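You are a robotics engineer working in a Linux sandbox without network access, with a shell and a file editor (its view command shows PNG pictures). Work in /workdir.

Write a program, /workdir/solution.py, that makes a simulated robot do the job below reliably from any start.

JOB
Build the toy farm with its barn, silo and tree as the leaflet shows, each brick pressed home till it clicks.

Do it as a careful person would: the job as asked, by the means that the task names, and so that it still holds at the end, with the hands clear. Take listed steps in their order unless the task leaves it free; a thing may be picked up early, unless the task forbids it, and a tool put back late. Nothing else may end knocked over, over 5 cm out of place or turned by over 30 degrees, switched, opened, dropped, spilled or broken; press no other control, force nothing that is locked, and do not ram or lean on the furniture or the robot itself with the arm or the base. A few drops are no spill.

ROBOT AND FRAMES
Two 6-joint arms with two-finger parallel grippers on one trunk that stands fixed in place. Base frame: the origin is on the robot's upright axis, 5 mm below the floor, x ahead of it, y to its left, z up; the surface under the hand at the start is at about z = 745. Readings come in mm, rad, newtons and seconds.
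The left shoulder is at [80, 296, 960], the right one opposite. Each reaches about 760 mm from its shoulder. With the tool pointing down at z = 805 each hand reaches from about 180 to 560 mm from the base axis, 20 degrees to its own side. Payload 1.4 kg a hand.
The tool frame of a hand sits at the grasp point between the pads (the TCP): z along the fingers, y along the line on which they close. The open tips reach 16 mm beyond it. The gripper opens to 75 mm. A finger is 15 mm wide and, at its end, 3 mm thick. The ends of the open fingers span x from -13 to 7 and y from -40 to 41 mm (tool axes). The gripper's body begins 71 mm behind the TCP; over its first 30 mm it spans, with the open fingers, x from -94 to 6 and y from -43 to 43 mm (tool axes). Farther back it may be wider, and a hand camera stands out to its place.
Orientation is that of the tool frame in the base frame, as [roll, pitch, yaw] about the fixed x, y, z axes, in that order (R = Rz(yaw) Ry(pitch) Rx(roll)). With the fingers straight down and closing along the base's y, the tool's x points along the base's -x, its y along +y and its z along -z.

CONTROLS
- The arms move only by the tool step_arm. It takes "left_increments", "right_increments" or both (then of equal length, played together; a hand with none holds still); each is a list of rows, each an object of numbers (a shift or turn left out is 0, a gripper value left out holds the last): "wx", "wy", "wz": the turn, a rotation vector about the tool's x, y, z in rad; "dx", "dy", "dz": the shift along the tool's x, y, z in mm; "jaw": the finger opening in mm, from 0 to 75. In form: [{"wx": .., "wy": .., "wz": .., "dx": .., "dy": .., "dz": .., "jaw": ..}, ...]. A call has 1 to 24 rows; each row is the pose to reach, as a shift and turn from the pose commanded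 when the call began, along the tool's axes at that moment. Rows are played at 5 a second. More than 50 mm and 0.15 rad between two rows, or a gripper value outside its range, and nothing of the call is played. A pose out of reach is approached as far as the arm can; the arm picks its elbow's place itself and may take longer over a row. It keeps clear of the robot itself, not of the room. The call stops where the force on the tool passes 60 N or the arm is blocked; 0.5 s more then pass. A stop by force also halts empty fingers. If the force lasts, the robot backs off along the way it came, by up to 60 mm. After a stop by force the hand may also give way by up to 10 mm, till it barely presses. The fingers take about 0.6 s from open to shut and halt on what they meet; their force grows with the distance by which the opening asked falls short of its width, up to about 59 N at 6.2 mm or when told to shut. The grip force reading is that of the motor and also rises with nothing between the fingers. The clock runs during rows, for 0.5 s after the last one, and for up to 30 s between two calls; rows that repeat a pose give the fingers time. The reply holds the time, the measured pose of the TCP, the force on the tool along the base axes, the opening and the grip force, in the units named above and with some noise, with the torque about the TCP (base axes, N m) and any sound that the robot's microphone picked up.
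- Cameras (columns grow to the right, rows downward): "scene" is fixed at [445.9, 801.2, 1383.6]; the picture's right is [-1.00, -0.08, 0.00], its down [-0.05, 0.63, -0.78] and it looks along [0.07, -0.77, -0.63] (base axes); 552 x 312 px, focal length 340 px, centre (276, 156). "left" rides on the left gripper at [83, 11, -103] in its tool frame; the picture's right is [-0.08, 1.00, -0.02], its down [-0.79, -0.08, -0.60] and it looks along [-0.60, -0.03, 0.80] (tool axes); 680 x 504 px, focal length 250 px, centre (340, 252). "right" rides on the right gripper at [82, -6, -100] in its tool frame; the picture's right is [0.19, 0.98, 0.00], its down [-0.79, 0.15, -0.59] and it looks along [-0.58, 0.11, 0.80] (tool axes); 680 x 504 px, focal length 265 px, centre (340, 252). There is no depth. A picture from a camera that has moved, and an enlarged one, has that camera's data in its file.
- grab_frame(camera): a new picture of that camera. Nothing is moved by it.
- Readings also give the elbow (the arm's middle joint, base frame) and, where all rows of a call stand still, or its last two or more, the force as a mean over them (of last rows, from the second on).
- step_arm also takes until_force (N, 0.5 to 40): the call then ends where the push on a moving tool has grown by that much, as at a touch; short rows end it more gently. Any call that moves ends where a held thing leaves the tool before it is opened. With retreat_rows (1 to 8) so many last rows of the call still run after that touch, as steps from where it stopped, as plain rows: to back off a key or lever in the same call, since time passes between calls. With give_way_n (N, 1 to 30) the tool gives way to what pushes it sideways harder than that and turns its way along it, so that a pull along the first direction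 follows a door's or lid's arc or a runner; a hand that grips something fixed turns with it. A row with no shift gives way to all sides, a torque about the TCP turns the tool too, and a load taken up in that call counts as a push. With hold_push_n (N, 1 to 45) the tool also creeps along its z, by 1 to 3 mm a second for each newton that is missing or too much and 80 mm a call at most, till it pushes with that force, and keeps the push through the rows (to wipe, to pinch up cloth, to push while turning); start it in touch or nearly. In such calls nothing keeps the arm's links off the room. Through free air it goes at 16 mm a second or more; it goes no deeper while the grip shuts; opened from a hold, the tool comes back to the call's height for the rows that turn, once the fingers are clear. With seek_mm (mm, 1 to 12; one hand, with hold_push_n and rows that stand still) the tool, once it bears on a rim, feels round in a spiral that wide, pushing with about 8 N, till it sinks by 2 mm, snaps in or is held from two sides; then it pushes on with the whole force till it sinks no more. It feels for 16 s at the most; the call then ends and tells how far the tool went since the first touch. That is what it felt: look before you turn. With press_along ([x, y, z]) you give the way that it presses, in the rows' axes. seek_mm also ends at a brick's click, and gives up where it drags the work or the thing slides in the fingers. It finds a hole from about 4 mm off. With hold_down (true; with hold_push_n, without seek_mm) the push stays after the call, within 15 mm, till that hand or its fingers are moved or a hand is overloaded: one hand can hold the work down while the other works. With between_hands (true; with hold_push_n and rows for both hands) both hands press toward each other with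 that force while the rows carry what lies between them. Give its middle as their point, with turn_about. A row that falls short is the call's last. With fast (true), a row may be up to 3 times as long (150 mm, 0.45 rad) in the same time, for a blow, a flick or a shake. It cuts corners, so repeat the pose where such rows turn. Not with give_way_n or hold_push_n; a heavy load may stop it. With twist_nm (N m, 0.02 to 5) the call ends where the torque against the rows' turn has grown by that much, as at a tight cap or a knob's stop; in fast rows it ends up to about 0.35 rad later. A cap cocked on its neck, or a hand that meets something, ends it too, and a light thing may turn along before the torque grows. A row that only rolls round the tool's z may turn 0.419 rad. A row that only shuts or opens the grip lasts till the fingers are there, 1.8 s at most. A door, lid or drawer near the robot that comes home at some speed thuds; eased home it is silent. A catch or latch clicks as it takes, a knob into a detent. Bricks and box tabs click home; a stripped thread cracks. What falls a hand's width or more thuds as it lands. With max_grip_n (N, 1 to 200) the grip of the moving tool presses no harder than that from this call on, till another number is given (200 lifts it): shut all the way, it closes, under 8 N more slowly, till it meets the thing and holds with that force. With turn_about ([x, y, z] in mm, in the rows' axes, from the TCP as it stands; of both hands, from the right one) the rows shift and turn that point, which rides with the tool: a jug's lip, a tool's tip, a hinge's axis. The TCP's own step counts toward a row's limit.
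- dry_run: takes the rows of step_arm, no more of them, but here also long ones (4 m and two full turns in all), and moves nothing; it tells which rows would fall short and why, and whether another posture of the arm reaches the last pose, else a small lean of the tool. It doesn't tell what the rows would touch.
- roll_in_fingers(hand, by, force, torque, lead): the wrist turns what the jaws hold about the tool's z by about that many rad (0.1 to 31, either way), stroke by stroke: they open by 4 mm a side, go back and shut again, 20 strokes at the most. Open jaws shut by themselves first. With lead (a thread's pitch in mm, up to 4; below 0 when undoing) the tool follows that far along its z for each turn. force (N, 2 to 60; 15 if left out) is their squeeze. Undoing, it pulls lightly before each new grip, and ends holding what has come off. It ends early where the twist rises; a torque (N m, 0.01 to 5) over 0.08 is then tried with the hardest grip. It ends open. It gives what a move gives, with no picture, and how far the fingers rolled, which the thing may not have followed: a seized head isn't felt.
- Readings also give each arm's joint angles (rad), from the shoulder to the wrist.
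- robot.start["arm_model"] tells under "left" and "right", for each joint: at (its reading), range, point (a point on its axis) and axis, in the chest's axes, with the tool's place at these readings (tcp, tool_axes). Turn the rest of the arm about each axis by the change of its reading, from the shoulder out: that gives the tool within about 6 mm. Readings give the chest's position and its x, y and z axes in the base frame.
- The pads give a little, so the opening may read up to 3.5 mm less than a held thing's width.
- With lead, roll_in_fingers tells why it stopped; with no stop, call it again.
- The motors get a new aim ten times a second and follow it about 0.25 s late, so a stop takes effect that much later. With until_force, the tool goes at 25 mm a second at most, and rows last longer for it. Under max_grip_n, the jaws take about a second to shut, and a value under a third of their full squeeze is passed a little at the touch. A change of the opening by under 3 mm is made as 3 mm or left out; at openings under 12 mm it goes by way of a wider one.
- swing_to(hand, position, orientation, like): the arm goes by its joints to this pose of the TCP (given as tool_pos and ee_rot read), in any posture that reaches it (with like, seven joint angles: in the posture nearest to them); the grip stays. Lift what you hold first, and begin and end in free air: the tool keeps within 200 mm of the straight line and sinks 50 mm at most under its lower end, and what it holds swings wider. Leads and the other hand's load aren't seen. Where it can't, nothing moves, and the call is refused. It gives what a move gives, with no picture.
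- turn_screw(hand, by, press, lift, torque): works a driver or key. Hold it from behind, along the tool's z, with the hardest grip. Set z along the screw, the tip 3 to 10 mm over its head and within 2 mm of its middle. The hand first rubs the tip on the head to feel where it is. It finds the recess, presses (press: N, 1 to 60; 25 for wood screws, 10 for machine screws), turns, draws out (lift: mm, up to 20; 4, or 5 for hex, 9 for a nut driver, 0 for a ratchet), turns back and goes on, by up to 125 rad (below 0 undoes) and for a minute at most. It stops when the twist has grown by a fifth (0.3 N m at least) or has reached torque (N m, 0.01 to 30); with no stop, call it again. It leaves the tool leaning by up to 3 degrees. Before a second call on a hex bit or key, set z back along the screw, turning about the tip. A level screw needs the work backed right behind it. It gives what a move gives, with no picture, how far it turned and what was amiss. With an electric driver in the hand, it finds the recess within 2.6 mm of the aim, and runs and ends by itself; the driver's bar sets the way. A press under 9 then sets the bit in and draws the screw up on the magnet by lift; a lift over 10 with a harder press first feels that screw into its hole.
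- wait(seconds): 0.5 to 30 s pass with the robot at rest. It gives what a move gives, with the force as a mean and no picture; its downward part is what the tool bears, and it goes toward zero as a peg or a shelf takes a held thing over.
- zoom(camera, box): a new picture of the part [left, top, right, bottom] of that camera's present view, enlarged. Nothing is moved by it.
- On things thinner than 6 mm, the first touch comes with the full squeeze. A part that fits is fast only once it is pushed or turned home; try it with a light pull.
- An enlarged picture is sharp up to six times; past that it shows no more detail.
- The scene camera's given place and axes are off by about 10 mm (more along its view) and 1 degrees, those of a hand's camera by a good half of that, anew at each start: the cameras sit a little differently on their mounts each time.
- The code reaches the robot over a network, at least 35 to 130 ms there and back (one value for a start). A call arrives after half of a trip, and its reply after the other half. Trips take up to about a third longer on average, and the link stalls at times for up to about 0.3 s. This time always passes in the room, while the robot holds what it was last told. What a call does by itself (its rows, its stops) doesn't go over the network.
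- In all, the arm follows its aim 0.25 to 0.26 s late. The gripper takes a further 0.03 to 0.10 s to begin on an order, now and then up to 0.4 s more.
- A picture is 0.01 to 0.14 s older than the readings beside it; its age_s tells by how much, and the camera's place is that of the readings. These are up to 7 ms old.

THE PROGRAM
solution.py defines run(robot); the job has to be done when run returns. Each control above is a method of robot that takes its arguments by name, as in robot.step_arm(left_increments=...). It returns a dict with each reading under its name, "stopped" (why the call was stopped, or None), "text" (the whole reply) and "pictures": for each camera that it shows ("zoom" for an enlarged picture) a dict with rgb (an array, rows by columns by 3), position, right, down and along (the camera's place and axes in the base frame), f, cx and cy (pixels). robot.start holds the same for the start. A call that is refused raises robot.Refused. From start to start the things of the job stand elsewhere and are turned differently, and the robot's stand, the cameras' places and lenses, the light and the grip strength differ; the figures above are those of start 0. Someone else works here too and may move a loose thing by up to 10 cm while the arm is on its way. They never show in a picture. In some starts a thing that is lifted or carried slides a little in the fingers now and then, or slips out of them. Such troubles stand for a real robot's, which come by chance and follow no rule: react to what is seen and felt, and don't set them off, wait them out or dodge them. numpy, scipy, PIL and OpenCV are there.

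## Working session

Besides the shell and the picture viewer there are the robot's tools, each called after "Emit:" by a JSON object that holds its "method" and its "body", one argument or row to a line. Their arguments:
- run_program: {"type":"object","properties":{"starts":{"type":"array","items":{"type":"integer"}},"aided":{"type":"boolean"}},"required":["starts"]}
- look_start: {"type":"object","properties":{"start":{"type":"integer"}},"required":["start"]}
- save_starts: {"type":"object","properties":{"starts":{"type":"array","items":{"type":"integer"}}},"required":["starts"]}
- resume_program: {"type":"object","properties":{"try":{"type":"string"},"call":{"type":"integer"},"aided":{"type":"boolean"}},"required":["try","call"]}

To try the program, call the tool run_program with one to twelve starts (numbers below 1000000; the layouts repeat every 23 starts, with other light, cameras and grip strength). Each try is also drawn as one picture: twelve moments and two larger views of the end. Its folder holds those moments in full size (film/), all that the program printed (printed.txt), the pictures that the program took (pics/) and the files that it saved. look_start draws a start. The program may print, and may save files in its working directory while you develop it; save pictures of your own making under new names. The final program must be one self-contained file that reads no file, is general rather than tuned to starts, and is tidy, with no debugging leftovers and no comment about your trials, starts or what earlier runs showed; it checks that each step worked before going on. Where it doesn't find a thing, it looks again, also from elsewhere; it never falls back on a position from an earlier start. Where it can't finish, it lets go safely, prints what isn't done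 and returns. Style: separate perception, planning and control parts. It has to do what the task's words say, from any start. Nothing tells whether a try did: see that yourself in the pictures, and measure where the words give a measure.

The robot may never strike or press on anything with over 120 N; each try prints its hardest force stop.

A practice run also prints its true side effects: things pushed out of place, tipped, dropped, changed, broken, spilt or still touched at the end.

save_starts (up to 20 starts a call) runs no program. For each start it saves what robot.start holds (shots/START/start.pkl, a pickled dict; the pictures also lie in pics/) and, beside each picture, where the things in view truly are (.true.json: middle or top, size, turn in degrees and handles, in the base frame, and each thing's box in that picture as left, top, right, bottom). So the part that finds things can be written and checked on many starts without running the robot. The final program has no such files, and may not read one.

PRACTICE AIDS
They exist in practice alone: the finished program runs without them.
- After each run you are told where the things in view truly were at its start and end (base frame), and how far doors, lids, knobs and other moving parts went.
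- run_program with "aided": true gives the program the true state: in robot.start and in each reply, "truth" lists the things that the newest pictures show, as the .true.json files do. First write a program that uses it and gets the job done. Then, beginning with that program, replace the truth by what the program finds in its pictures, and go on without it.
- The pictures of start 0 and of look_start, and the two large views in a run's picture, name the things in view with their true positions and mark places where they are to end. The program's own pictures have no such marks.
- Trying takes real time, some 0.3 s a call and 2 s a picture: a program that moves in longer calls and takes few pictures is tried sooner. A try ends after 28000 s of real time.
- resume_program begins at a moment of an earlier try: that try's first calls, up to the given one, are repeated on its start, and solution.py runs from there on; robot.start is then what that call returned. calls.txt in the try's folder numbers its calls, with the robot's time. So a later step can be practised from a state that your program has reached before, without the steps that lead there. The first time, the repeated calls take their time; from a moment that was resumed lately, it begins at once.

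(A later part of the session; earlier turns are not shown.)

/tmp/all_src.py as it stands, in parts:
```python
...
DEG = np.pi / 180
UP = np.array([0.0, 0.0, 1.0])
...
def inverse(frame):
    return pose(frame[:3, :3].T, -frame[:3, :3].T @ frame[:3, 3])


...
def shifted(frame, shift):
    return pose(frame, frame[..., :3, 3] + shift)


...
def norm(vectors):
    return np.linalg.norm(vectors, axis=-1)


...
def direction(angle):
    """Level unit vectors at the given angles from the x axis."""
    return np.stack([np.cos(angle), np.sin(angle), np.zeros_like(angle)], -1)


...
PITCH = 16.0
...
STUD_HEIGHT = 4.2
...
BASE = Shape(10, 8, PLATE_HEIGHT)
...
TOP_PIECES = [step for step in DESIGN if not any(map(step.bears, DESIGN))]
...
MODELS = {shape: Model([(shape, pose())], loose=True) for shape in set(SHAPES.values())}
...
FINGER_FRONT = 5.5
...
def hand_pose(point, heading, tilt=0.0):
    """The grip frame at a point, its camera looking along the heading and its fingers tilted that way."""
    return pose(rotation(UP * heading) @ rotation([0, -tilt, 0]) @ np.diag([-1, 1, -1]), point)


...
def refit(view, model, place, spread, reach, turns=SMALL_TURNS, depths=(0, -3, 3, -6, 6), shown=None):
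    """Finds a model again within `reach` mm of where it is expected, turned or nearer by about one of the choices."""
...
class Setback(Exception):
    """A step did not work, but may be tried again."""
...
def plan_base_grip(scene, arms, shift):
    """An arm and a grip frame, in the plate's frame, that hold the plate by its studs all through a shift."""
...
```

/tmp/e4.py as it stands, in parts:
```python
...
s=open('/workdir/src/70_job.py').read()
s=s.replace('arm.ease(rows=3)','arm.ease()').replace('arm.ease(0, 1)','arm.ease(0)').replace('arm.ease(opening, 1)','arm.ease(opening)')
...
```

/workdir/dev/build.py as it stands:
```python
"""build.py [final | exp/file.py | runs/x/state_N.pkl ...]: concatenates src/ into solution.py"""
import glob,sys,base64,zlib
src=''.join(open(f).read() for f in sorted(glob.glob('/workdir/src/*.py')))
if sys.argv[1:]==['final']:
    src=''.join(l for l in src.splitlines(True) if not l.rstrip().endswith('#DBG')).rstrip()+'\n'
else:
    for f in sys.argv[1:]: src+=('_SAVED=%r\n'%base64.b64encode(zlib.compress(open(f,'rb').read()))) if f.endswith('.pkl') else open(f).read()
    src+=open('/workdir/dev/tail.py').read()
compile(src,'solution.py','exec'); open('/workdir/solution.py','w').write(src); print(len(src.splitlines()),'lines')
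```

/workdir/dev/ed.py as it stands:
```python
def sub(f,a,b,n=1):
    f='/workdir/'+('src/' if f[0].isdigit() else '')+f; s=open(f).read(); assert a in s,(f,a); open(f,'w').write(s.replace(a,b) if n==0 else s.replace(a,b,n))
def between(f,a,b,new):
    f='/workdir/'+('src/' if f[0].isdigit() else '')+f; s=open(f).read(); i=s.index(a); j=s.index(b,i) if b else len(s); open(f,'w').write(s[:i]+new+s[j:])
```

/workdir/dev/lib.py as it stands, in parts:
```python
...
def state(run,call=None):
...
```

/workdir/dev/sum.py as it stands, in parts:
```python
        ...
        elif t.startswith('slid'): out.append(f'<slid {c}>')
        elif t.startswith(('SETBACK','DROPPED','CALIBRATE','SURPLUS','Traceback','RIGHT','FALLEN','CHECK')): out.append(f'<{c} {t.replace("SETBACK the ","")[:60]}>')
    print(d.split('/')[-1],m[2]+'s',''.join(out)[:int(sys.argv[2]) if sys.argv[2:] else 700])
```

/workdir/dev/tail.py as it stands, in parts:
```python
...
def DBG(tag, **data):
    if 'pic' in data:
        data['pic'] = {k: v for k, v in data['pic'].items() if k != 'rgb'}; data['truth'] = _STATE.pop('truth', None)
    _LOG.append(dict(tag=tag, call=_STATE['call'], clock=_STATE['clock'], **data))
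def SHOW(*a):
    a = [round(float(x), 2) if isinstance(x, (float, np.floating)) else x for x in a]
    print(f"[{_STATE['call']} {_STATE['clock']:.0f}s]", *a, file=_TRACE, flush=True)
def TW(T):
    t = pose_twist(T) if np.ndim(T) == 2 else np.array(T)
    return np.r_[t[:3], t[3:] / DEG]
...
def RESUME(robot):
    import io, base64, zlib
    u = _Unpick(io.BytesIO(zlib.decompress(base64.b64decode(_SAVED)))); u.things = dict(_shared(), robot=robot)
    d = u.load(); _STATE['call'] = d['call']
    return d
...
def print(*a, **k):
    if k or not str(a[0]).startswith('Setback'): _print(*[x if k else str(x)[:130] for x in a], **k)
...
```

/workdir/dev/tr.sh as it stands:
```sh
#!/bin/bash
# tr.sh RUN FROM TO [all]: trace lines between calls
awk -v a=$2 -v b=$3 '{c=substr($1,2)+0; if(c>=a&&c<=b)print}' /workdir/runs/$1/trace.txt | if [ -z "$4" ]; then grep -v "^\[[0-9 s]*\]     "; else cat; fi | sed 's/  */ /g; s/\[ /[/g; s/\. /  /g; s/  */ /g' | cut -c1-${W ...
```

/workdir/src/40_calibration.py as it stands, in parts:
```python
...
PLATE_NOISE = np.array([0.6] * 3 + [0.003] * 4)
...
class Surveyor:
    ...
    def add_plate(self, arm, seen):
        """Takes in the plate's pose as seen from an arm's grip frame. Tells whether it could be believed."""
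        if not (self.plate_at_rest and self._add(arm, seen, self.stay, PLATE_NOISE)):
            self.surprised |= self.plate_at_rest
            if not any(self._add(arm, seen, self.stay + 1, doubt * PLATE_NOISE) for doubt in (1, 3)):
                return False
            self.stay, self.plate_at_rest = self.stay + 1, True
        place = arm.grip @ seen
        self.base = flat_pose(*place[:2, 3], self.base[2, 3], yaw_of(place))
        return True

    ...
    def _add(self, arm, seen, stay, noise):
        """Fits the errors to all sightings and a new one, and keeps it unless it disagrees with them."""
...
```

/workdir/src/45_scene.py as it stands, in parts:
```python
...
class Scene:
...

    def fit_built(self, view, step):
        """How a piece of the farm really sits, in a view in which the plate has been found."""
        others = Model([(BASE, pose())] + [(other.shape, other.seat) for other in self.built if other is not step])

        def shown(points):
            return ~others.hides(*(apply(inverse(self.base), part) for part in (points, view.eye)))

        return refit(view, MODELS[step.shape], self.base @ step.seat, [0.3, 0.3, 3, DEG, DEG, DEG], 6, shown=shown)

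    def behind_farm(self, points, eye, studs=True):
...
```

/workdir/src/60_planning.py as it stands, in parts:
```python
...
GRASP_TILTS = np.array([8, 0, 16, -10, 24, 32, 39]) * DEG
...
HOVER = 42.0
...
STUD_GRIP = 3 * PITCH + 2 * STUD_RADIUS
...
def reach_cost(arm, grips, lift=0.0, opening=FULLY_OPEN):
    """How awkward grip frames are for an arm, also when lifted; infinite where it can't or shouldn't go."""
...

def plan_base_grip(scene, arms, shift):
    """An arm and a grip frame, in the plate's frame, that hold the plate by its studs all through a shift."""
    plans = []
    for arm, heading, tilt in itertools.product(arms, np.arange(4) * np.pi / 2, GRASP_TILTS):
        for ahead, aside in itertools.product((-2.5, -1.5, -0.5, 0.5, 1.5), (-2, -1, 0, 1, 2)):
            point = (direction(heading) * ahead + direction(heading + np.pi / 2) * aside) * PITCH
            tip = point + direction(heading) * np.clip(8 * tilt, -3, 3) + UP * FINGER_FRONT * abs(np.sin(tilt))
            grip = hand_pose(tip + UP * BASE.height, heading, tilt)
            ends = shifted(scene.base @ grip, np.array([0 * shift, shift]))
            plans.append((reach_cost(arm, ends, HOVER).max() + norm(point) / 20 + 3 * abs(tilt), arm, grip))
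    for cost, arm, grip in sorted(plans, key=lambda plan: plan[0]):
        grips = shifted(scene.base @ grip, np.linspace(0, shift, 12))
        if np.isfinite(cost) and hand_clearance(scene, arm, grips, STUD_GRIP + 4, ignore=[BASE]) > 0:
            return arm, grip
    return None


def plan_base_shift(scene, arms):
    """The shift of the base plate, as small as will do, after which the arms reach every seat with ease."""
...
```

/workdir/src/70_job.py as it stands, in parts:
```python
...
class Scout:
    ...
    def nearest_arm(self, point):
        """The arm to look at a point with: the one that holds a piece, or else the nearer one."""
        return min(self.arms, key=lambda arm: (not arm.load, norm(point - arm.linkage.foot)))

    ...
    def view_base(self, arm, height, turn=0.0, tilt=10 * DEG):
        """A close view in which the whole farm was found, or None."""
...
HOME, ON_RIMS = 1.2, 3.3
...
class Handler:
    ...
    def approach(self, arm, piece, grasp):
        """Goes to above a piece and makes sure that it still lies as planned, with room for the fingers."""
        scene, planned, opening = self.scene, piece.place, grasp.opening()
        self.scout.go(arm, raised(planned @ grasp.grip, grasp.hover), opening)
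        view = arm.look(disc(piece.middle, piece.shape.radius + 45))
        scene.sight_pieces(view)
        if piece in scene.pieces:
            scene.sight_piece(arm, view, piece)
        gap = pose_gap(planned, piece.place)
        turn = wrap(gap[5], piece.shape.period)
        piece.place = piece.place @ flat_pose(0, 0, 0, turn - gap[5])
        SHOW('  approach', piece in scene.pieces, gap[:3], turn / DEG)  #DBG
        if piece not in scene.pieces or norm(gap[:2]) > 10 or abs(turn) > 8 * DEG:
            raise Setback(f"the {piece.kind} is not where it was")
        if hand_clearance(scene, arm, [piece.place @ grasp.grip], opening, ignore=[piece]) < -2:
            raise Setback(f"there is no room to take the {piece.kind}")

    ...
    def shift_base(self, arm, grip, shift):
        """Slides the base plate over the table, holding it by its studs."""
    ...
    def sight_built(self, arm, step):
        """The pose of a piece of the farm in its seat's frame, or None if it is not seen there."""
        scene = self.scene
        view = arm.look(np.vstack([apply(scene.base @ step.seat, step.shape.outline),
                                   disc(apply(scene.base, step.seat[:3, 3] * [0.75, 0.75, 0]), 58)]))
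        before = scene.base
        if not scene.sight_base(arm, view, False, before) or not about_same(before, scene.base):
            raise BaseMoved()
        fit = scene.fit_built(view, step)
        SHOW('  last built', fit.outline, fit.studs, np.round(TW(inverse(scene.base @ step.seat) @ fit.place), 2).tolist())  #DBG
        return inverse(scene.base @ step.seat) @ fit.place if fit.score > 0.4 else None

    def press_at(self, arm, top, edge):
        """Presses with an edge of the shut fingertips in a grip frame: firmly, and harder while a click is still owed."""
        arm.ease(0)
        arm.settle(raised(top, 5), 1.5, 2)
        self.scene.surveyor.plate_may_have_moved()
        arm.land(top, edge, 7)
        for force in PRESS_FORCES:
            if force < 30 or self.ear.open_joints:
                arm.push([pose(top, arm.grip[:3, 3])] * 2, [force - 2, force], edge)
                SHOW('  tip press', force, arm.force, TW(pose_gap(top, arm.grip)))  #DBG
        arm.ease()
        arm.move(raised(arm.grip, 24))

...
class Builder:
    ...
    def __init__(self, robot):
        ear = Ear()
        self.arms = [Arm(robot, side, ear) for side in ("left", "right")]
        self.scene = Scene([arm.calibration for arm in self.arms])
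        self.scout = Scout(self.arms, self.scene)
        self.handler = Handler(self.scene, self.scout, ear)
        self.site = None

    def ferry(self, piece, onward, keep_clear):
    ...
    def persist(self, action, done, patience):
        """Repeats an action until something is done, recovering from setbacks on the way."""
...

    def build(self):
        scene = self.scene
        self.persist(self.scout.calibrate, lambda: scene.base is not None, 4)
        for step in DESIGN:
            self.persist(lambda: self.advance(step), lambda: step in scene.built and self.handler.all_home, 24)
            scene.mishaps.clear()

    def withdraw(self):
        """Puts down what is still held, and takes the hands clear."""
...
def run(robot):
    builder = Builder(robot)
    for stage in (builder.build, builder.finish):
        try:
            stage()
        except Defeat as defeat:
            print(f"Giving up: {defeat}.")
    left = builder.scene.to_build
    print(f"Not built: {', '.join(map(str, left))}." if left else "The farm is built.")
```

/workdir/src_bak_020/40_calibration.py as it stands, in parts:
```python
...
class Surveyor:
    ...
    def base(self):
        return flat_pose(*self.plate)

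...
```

```bash
cd /workdir && python - <<'E'
import sys; sys.path.insert(0,'/workdir/dev')
from ed import *
sub('40_calibration.py','''        if not (self.plate_at_rest and self._add(arm, seen, self.stay, PLATE_NOISE)):
''','''        if not (self.plate_at_rest and any(self._add(arm, seen, self.stay, doubt * PLATE_NOISE) for doubt in (1, 2))):
''')
sub('45_scene.py','''    def fit_built(self, view, step):
        """How a piece of the farm really sits, in a view in which the plate has been found."""
''','''    def sight_built(self, view, step):
        """The pose of a piece of the farm in its seat's frame, or None, in a view in which the plate has been found."""
''')
sub('45_scene.py','''        return refit(view, MODELS[step.shape], self.base @ step.seat, [0.3, 0.3, 3, DEG, DEG, DEG], 6, shown=shown)
''','''        fit = refit(view, MODELS[step.shape], self.base @ step.seat, [0.3, 0.3, 3, DEG, DEG, DEG], 6, shown=shown)
        SHOW('  last built', step, fit.outline, fit.studs, np.round(TW(inverse(self.base @ step.seat) @ fit.place), 2).tolist())  #DBG
        return inverse(self.base @ step.seat) @ fit.place if fit.score > 0.4 else None
''')
between('70_job.py','        fit = scene.fit_built(view, step)','    def press_at','''        return scene.sight_built(view, step)

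''')
sub('70_job.py','''    def build(self):
        scene = self.scene
''','''    def review(self):
        """Looks over the finished farm, from other sides too if a top piece is not seen in its place."""
        amiss = TOP_PIECES
        for turn in (0, 0.9, -0.9):
            view = self.scout.view_base(self.scout.nearest_arm(self.scene.base[:3, 3]), 270, turn)
            offsets = {step: view and self.scene.sight_built(view, step) for step in amiss}
            amiss = [step for step, off in offsets.items() if off is None or norm(off[:3, 3]) > ON_RIMS]
            if not amiss:
                self.approved = True
                return
        raise Setback(f"the {amiss[0]} is not seen in its place")

    def build(self):
        scene = self.scene
''')
sub('70_job.py','''            scene.mishaps.clear()
''','''            scene.mishaps.clear()
        self.persist(self.review, lambda: self.approved, 2)
''')
sub('70_job.py','        self.site = None\n','        self.site, self.approved = None, False\n')
between('70_job.py','    left = builder.scene.to_build',None,'''    left = ", ".join(map(str, builder.scene.to_build)) or "the last check"
    print("The farm is built." if builder.approved else f"Not done: {left}.")
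''')
E
cat > exp/shift.py <<'E'
def run(robot):
    builder = RESUME(robot)['builder']
    scene = builder.scene
    for shift in ([70., -60, 0],):
        shift = np.array(shift)
        plan = plan_base_grip(scene, builder.arms, shift)
        SHOW('plan', plan and TW(plan[1]))
        if plan: builder.handler.shift_base(*plan, shift)
    for stage in (builder.build, builder.finish):
        try: stage()
        except Defeat as defeat: print(f"Giving up: {defeat}.")
    print([str(s) for s in builder.scene.to_build], builder.approved)
E
sed -i 's/    scene = builder.scene/    scene = builder.scene; builder.approved = False/' exp/shift.py
python dev/build.py runs/034_start144/state_739.pkl exp/shift.py
```

```text
2808 lines
```

Emit:
{"method": "resume_program", "body": {
  "try": "034_start144",
  "call": 739
}}

```text
start 144: the program ran to its end; ended at 989 s after 46 calls; force stops 0; side effects: none; picture: runs/036_start144/film.png
truly, at the start (base frame, mm): beige base plate middle [427.0, 116.0, 750.0], turned -79.0 degrees; red two-by-three brick middle [477.0, 573.0, 757.0], turned -70.0 degrees; red two-by-three brick middle [320.0, 599.0, 757.0], turned -60.0 degrees; yellow two-by-two brick middle [296.0, 123.0, 757.0], turned -20.0 degrees; red two-by-three brick middle [600.0, 46.0, 757.0], turned 113.0 degrees; red two-by-three brick middle [482.0, -180.0, 757.0], turned 5.0 degrees; white three-by-six building plate middle [440.0, 330.0, 750.0], turned 49.0 degrees; red two-by-three brick middle [476.0, -267.0, 757.0], turned -22.0 degrees; grey two-by-three sloped brick middle [388.0, -196.0, 757.0], turned -105.0 degrees; grey two-by-three sloped brick middle [331.0, 293.0, 757.0], turned 23.0 degrees; grey two-by-three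 sloped brick middle [560.0, -233.0, 757.0], turned 130.0 degrees; grey two-by-three sloped brick middle [413.0, -99.0, 757.0], turned 67.0 degrees; white two-by-three building tile middle [332.0, 496.0, 748.0], turned -49.0 degrees; blue round brick middle [407.0, 425.0, 757.0], turned -105.0 degrees; white round brick middle [515.0, 395.0, 757.0], turned 13.0 degrees; blue round brick middle [296.0, -27.0, 757.0], turned 76.0 degrees
truly, at the end (base frame, mm): beige base plate middle [425.0, 116.0, 750.0], turned -80.0 degrees; red two-by-three brick middle [448.0, 120.0, 763.0], turned -170.0 degrees; red two-by-three brick middle [437.0, 183.0, 763.0], turned -170.0 degrees; yellow two-by-two brick middle [450.0, 153.0, 763.0], turned 10.0 degrees; red two-by-three brick middle [442.0, 152.0, 808.0], turned 10.0 degrees; red two-by-three brick middle [448.0, 120.0, 782.0], turned -170.0 degrees; white three-by-six building plate middle [442.0, 152.0, 795.0], turned -80.0 degrees; red two-by-three brick middle [437.0, 183.0, 782.0], turned -170.0 degrees; grey two-by-three sloped brick middle [440.0, 167.0, 827.0], turned 100.0 degrees; grey two-by-three sloped brick middle [448.0, 120.0, 808.0], turned -80.0 degrees; grey two-by-three sloped brick middle [445.0, 136.0, 827.0], turned -80.0 degrees; grey two-by-three sloped brick middle [437.0, 183.0, 808.0], turned 100.0 degrees; white two-by-three building tile middle [443.0, 152.0, 838.0], turned 10.0 degrees; blue round brick middle [467.0, 59.0, 802.0], turned -170.0 degrees; white round brick middle [467.0, 59.0, 821.0], turned 10.0 degrees; blue round brick middle [467.0, 59.0, 763.0], turned 100.0 degrees
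[] True
```

```bash
cd /workdir && W=200 dev/tr.sh 036_start144 739 900 | grep -vE "in hand|aligned|close look|sighting" | head -50
```

```text
[739 0s] plan None
[742 930s] DRAG green brick left [192.7 368.5 753.7] [80 0 0.] [-0.5 -0 -0.9]
[745 936s] drag contact [2.1 -0.5 -3.2 -0 -0.3 -0 ] [-1.6 -1.2 5.9]
[746 939s] drag end [-0.8 0.7 -2.9 0.2 0.3 -0.3] [-3.5 0.5 4.5]
[750 944s] PICK green brick left [270.3 371.8 753.2] tilt 8.0 width 31.5
[752 948s] approach True [-0.1 -0.1 -0.2] 0.09
[756 952s] gripped 30.6 [-0.9 0 1.5 0 -0.2 -0.1]
[757 953s] PLACE green brick of step 10 left [0 0 0.]
[759 957s] hover [1.6 1.5 23.5 0.2 -0.8 0.4]
[765 962s] touch green brick [-0.04, -0.27, 0.61, -0.78, 0.27, -0.01] [1.3 -0.5 7.5]
[766 963s] TEXT step_arm ['heard: click']
[767 963s] press 12 [-0.12, -0.73, 0.9, -0.33, 0.19, -0.02] [-0.9 1.8 14.4]
[768 965s] released [0.4 0 -0.2 0.1 -0.1 -0 ] 39.5
[769 966s] TIP PRESS green brick of step 10 left [48 -48 68.2] 180.0 open 0
[771 968s] last built green brick of step 10 0.82 0.96 [-0.08, -0.51, 0.51, -0.68, 0.17, -0.15]
[776 974s] tip press 12 [2.3 -1.8 13.1] [-0.2 -1.1 -3.5 -0 0.2 0.1]
[777 975s] tip press 18 [1.5 -0.5 19.3] [0.3 -1.6 -2.9 -0.2 0.1 0.1]
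[778 976s] tip press 24 [-1.5 0.6 25.5] [0.3 -2.2 -2.5 -0.3 0.1 0.1]
[782 982s] last built yellow brick of step 2 0.0 0.0 [-0.01, 0.25, 12.01, -0.37, 0.02, -0.01]
[782 982s] last built white tile of step 7 0.95 0.95 [-0.01, -0.07, 0.25, 0.04, -0.24, -0.17]
[782 982s] last built grey round of step 9 0.71 0.91 [0.19, -0.16, -0.14, 0.45, -1.04, -0.28]
[782 982s] last built green brick of step 10 0.71 0.99 [0.11, 0.08, -0.6, -0.27, 0.11, -0.46]
[784 985s] last built yellow brick of step 2 0.66 0.66 [0.07, 0.03, 0.19, -0.03, 0.22, -0.2]
[785 989s] real 89.76 cpu 8.7
```

```bash
cd /workdir && for d in runs/02[57]_* runs/031_* runs/034_*; do echo $(basename $d) $(grep -E "SETBACK the .* is not where|sighting [0-9]{3,}" $d/trace.txt | sed -E 's/\[([0-9]+) [0-9]+s\] +/\1:/; s/SETBACK the //; s/ is not where it was//; s/sighting /S/; s/\.[0-9]+ [0-9]+$//' | head -8); done
```

```text
025_start100
025_start101
025_start102 338:red brick
025_start103
025_start104
025_start105
025_start106
025_start107
025_start108
025_start109
025_start110 371:red brick
025_start111
027_start100
027_start103 196:red brick
027_start104
027_start109
027_start111
027_start53
027_start59 282:white plate
027_start63
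031_start120 101:S3280 101:base plate 425:white plate 429:S4940 442:white plate 446:S3238 456:S2548 465:S2260
031_start121
031_start122
031_start123 204:red brick
034_start137
034_start138
034_start139 16:S125293 956:green beam
034_start140 325:grey slope 329:grey slope
034_start141
034_start142
034_start143
034_start144 741:green brick 751:green brick
034_start145 409:grey slope 413:grey slope
034_start146 173:red brick 177:red brick
034_start147 118:S4520 118:base plate 540:grey slope
034_start148
```

```bash
cd /workdir && python - <<'E'
import sys; sys.path.insert(0,'/workdir/dev')
from ed import *
between('60_planning.py','def plan_base_grip','    for cost, arm, grip in sorted(plans','''def plan_base_grip(scene, arms, shift):
    """An arm and a grip frame, in the plate's frame, that hold the plate by its studs all through a shift."""
    plans = []
    for arm, heading, tilt in itertools.product(arms, np.arange(4) * np.pi / 2, GRASP_TILTS):
        aside = direction(heading + np.pi / 2)
        points = BASE.studs + aside * PITCH / 2
        points = points[np.abs(points @ aside) < np.abs(aside[:2] @ BASE.half) - STUD_GRIP / 2]
        tips = points + direction(heading) * np.clip(8 * tilt, -3, 3) + UP * (FINGER_FRONT * abs(np.sin(tilt)) - STUD_HEIGHT)
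        grips = hand_pose(tips, heading, tilt)
        costs = np.maximum(*(reach_cost(arm, shifted(scene.base, end) @ grips, HOVER) for end in (0, shift)))
        plans += zip(costs + norm(points) / 20 + 3 * abs(tilt), itertools.repeat(arm), grips)
''')
sub('70_job.py','        amiss = TOP_PIECES\n','        amiss = [step for step in TOP_PIECES if step.seat[2, 3] > BASE.height]\n')
E
cd dev; cat > r6.py <<'E'
from lib import *
for run in ('034_start144','034_start141','034_start143','034_start148','034_start137'):
  for c in (100,400,700,2000):
    b=state(run,c); s=b.scene; B=s.base; out=[]
    for d in ([90,0,0],[60,-70,0],[-90,0,0]):
        s.base=shifted(B,np.array(d)); s.pieces=[]
        t=time.time(); sh=plan_base_shift(s,b.arms); p=plan_base_grip(s,b.arms,sh) if norm(sh) else 0
        out.append((sh[:2].tolist(),p and (p[0].side[0],p[1][:2,3].round().tolist()),round(time.time()-t,1)))
    print(run,len(s.built),out)
E
python r6.py
```

```text
034_start144 1 [([-60, 24], ('l', [0.0, -7.0]), 1.6), ([-72, -36], ('l', [0.0, -7.0]), 1.4), ([0, 0], 0, 1.4)]
034_start144 8 [([-60, 24], ('l', [0.0, -21.0]), 1.5), ([-72, -36], ('r', [0.0, -21.0]), 1.4), ([0, 0], 0, 1.2)]
034_start144 17 [([0, 0], 0, 0.2), ([0, 0], 0, 0.2), ([0, 0], 0, 0.2)]
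034_start144 19 [([0, 0], 0, 0.0), ([0, 0], 0, 0.0), ([0, 0], 0, 0.0)]
034_start141 0 [([-228, 144], ('r', [-53.0, -16.0]), 1.5), ([-192, -84], ('r', [-5.0, 0.0]), 1.4), ([-72, 36], ('r', [-6.0, 0.0]), 1.7)]
034_start141 9 [([-96, 12], ('r', [0.0, -21.0]), 1.8), ([-60, -24], ('r', [0.0, -21.0]), 1.7), ([60, 24], ('l', [24.0, 0.0]), 1.2)]
034_start141 16 [([-96, 12], ('r', [0.0, -37.0]), 1.4), ([-60, -36], ('r', [0.0, -37.0]), 1.4), ([72, 0], ('l', [0.0, -24.0]), 0.6)]
034_start141 20 [([0, 0], 0, 0.0), ([0, 0], 0, 0.0), ([72, 0], ('l', [48.0, 55.0]), 5.0)]
034_start143 0 [([-96, -72], ('r', [5.0, 0.0]), 1.1), ([-60, -12], ('r', [0.0, -8.0]), 1.0), ([84, -72], ('r', [-8.0, 0.0]), 1.1)]
034_start143 5 [([-96, -48], ('r', [37.0, 0.0]), 1.1), ([-60, -24], ('r', [0.0, -8.0]), 1.0), ([84, -48], ('r', [0.0, 56.0]), 1.6)]
034_start143 10 [([-96, -36], ('r', [48.0, -24.0]), 1.0), ([-48, -12], ('r', [0.0, -7.0]), 0.9), ([84, -36], ('r', [-0.0, 55.0]), 2.0)]
034_start143 20 [([0, 0], 0, 0.0), ([0, 0], 0, 0.0), ([96, 0], ('r', [-0.0, 55.0]), 1.9)]
034_start148 0 [([-72, 36], ('l', [7.0, 0.0]), 1.5), ([-60, 60], ('l', [6.0, 0.0]), 1.4), ([48, 12], ('l', [0.0, 8.0]), 1.3)]
034_start148 7 [([-60, 36], ('l', [0.0, -21.0]), 1.4), ([-60, 48], ('l', [0.0, -21.0]), 1.4), ([48, 12], ('l', [0.0, -21.0]), 1.8)]
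034_start148 10 [([-60, 36], ('l', [0.0, -21.0]), 1.4), ([-60, 48], ('l', [0.0, -21.0]), 1.4), ([36, 12], ('l', [0.0, -21.0]), 2.1)]
034_start148 20 [([0, 0], 0, 0.0), ([0, 0], 0, 0.0), ([48, 0], ('l', [16.0, 55.0]), 2.3)]
034_start137 0 [([-108, 36], ('l', [-6.0, 0.0]), 1.4), ([-96, 48], ('l', [-6.0, 0.0]), 1.3), ([12, 0], ('l', [8.0, 0.0]), 1.3)]
034_start137 8 [([-108, 36], ('l', [-48.0, -24.0]), 1.3), ([-96, 48], ('l', [-16.0, 55.0]), 1.6), ([12, 0], ('l', [24.0, 0.0]), 1.2)]
034_start137 16 [([-108, 24], ('l', [-32.0, -24.0]), 0.7), ([-84, 48], ('l', [-16.0, 55.0]), 1.1), ([12, 0], ('l', [0.0, -7.0]), 0.5)]
034_start137 20 [([0, 0], 0, 0.0), ([0, 0], 0, 0.0), ([24, 0], ('l', [-0.0, 55.0]), 2.6)]
```

```bash
cd /workdir && python dev/build.py runs/034_start144/state_739.pkl exp/shift.py
```

```text
2809 lines
```

Emit:
{"method": "resume_program", "body": {
  "try": "034_start144",
  "call": 739
}}

```text
start 144: the program ran to its end; ended at 986 s after 44 calls; force stops 0; side effects: none; picture: runs/037_start144/film.png
truly, at the start (base frame, mm): beige base plate middle [427.0, 116.0, 750.0], turned -79.0 degrees; red two-by-three brick middle [477.0, 573.0, 757.0], turned -70.0 degrees; red two-by-three brick middle [320.0, 599.0, 757.0], turned -60.0 degrees; yellow two-by-two brick middle [296.0, 123.0, 757.0], turned -20.0 degrees; red two-by-three brick middle [600.0, 46.0, 757.0], turned 113.0 degrees; red two-by-three brick middle [482.0, -180.0, 757.0], turned 5.0 degrees; white three-by-six building plate middle [440.0, 330.0, 750.0], turned 49.0 degrees; red two-by-three brick middle [476.0, -267.0, 757.0], turned -22.0 degrees; grey two-by-three sloped brick middle [388.0, -196.0, 757.0], turned -105.0 degrees; grey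 two-by-three sloped brick middle [331.0, 293.0, 757.0], turned 23.0 degrees; grey two-by-three sloped brick middle [560.0, -233.0, 757.0], turned 130.0 degrees; grey two-by-three sloped brick middle [413.0, -99.0, 757.0], turned 67.0 degrees; white two-by-three building tile middle [332.0, 496.0, 748.0], turned -49.0 degrees; blue round brick middle [407.0, 425.0, 757.0], turned -105.0 degrees; white round brick middle [515.0, 395.0, 757.0], turned 13.0 degrees; blue round brick middle [296.0, -27.0, 757.0], turned 76.0 degrees
truly, at the end (base frame, mm): beige base plate middle [425.0, 116.0, 750.0], turned -80.0 degrees; red two-by-three brick middle [448.0, 120.0, 763.0], turned -170.0 degrees; red two-by-three brick middle [437.0, 183.0, 763.0], turned -170.0 degrees; yellow two-by-two brick middle [450.0, 153.0, 763.0], turned 10.0 degrees; red two-by-three brick middle [442.0, 152.0, 808.0], turned 10.0 degrees; red two-by-three brick middle [448.0, 120.0, 782.0], turned -170.0 degrees; white three-by-six building plate middle [442.0, 152.0, 795.0], turned -80.0 degrees; red two-by-three brick middle [437.0, 183.0, 782.0], turned -170.0 degrees; grey two-by-three sloped brick middle [440.0, 167.0, 827.0], turned 100.0 degrees; grey two-by-three sloped brick middle [448.0, 120.0, 808.0], turned -80.0 degrees; grey two-by-three sloped brick middle [445.0, 136.0, 827.0], turned -80.0 degrees; grey two-by-three sloped brick middle [437.0, 183.0, 808.0], turned 100.0 degrees; white two-by-three building tile middle [443.0, 152.0, 838.0], turned 10.0 degrees; blue round brick middle [467.0, 59.0, 802.0], turned -170.0 degrees; white round brick middle [467.0, 59.0, 821.0], turned 10.0 degrees; blue round brick middle [468.0, 59.0, 763.0], turned 100.0 degrees
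[] True
```

```bash
cd /workdir && W=200 dev/tr.sh 037_start144 739 900 | grep -E "plan|SHIFT|base|SETB|pop" | head -50; python dev/build.py
```

```text
[739 0s] plan None
2796 lines
```

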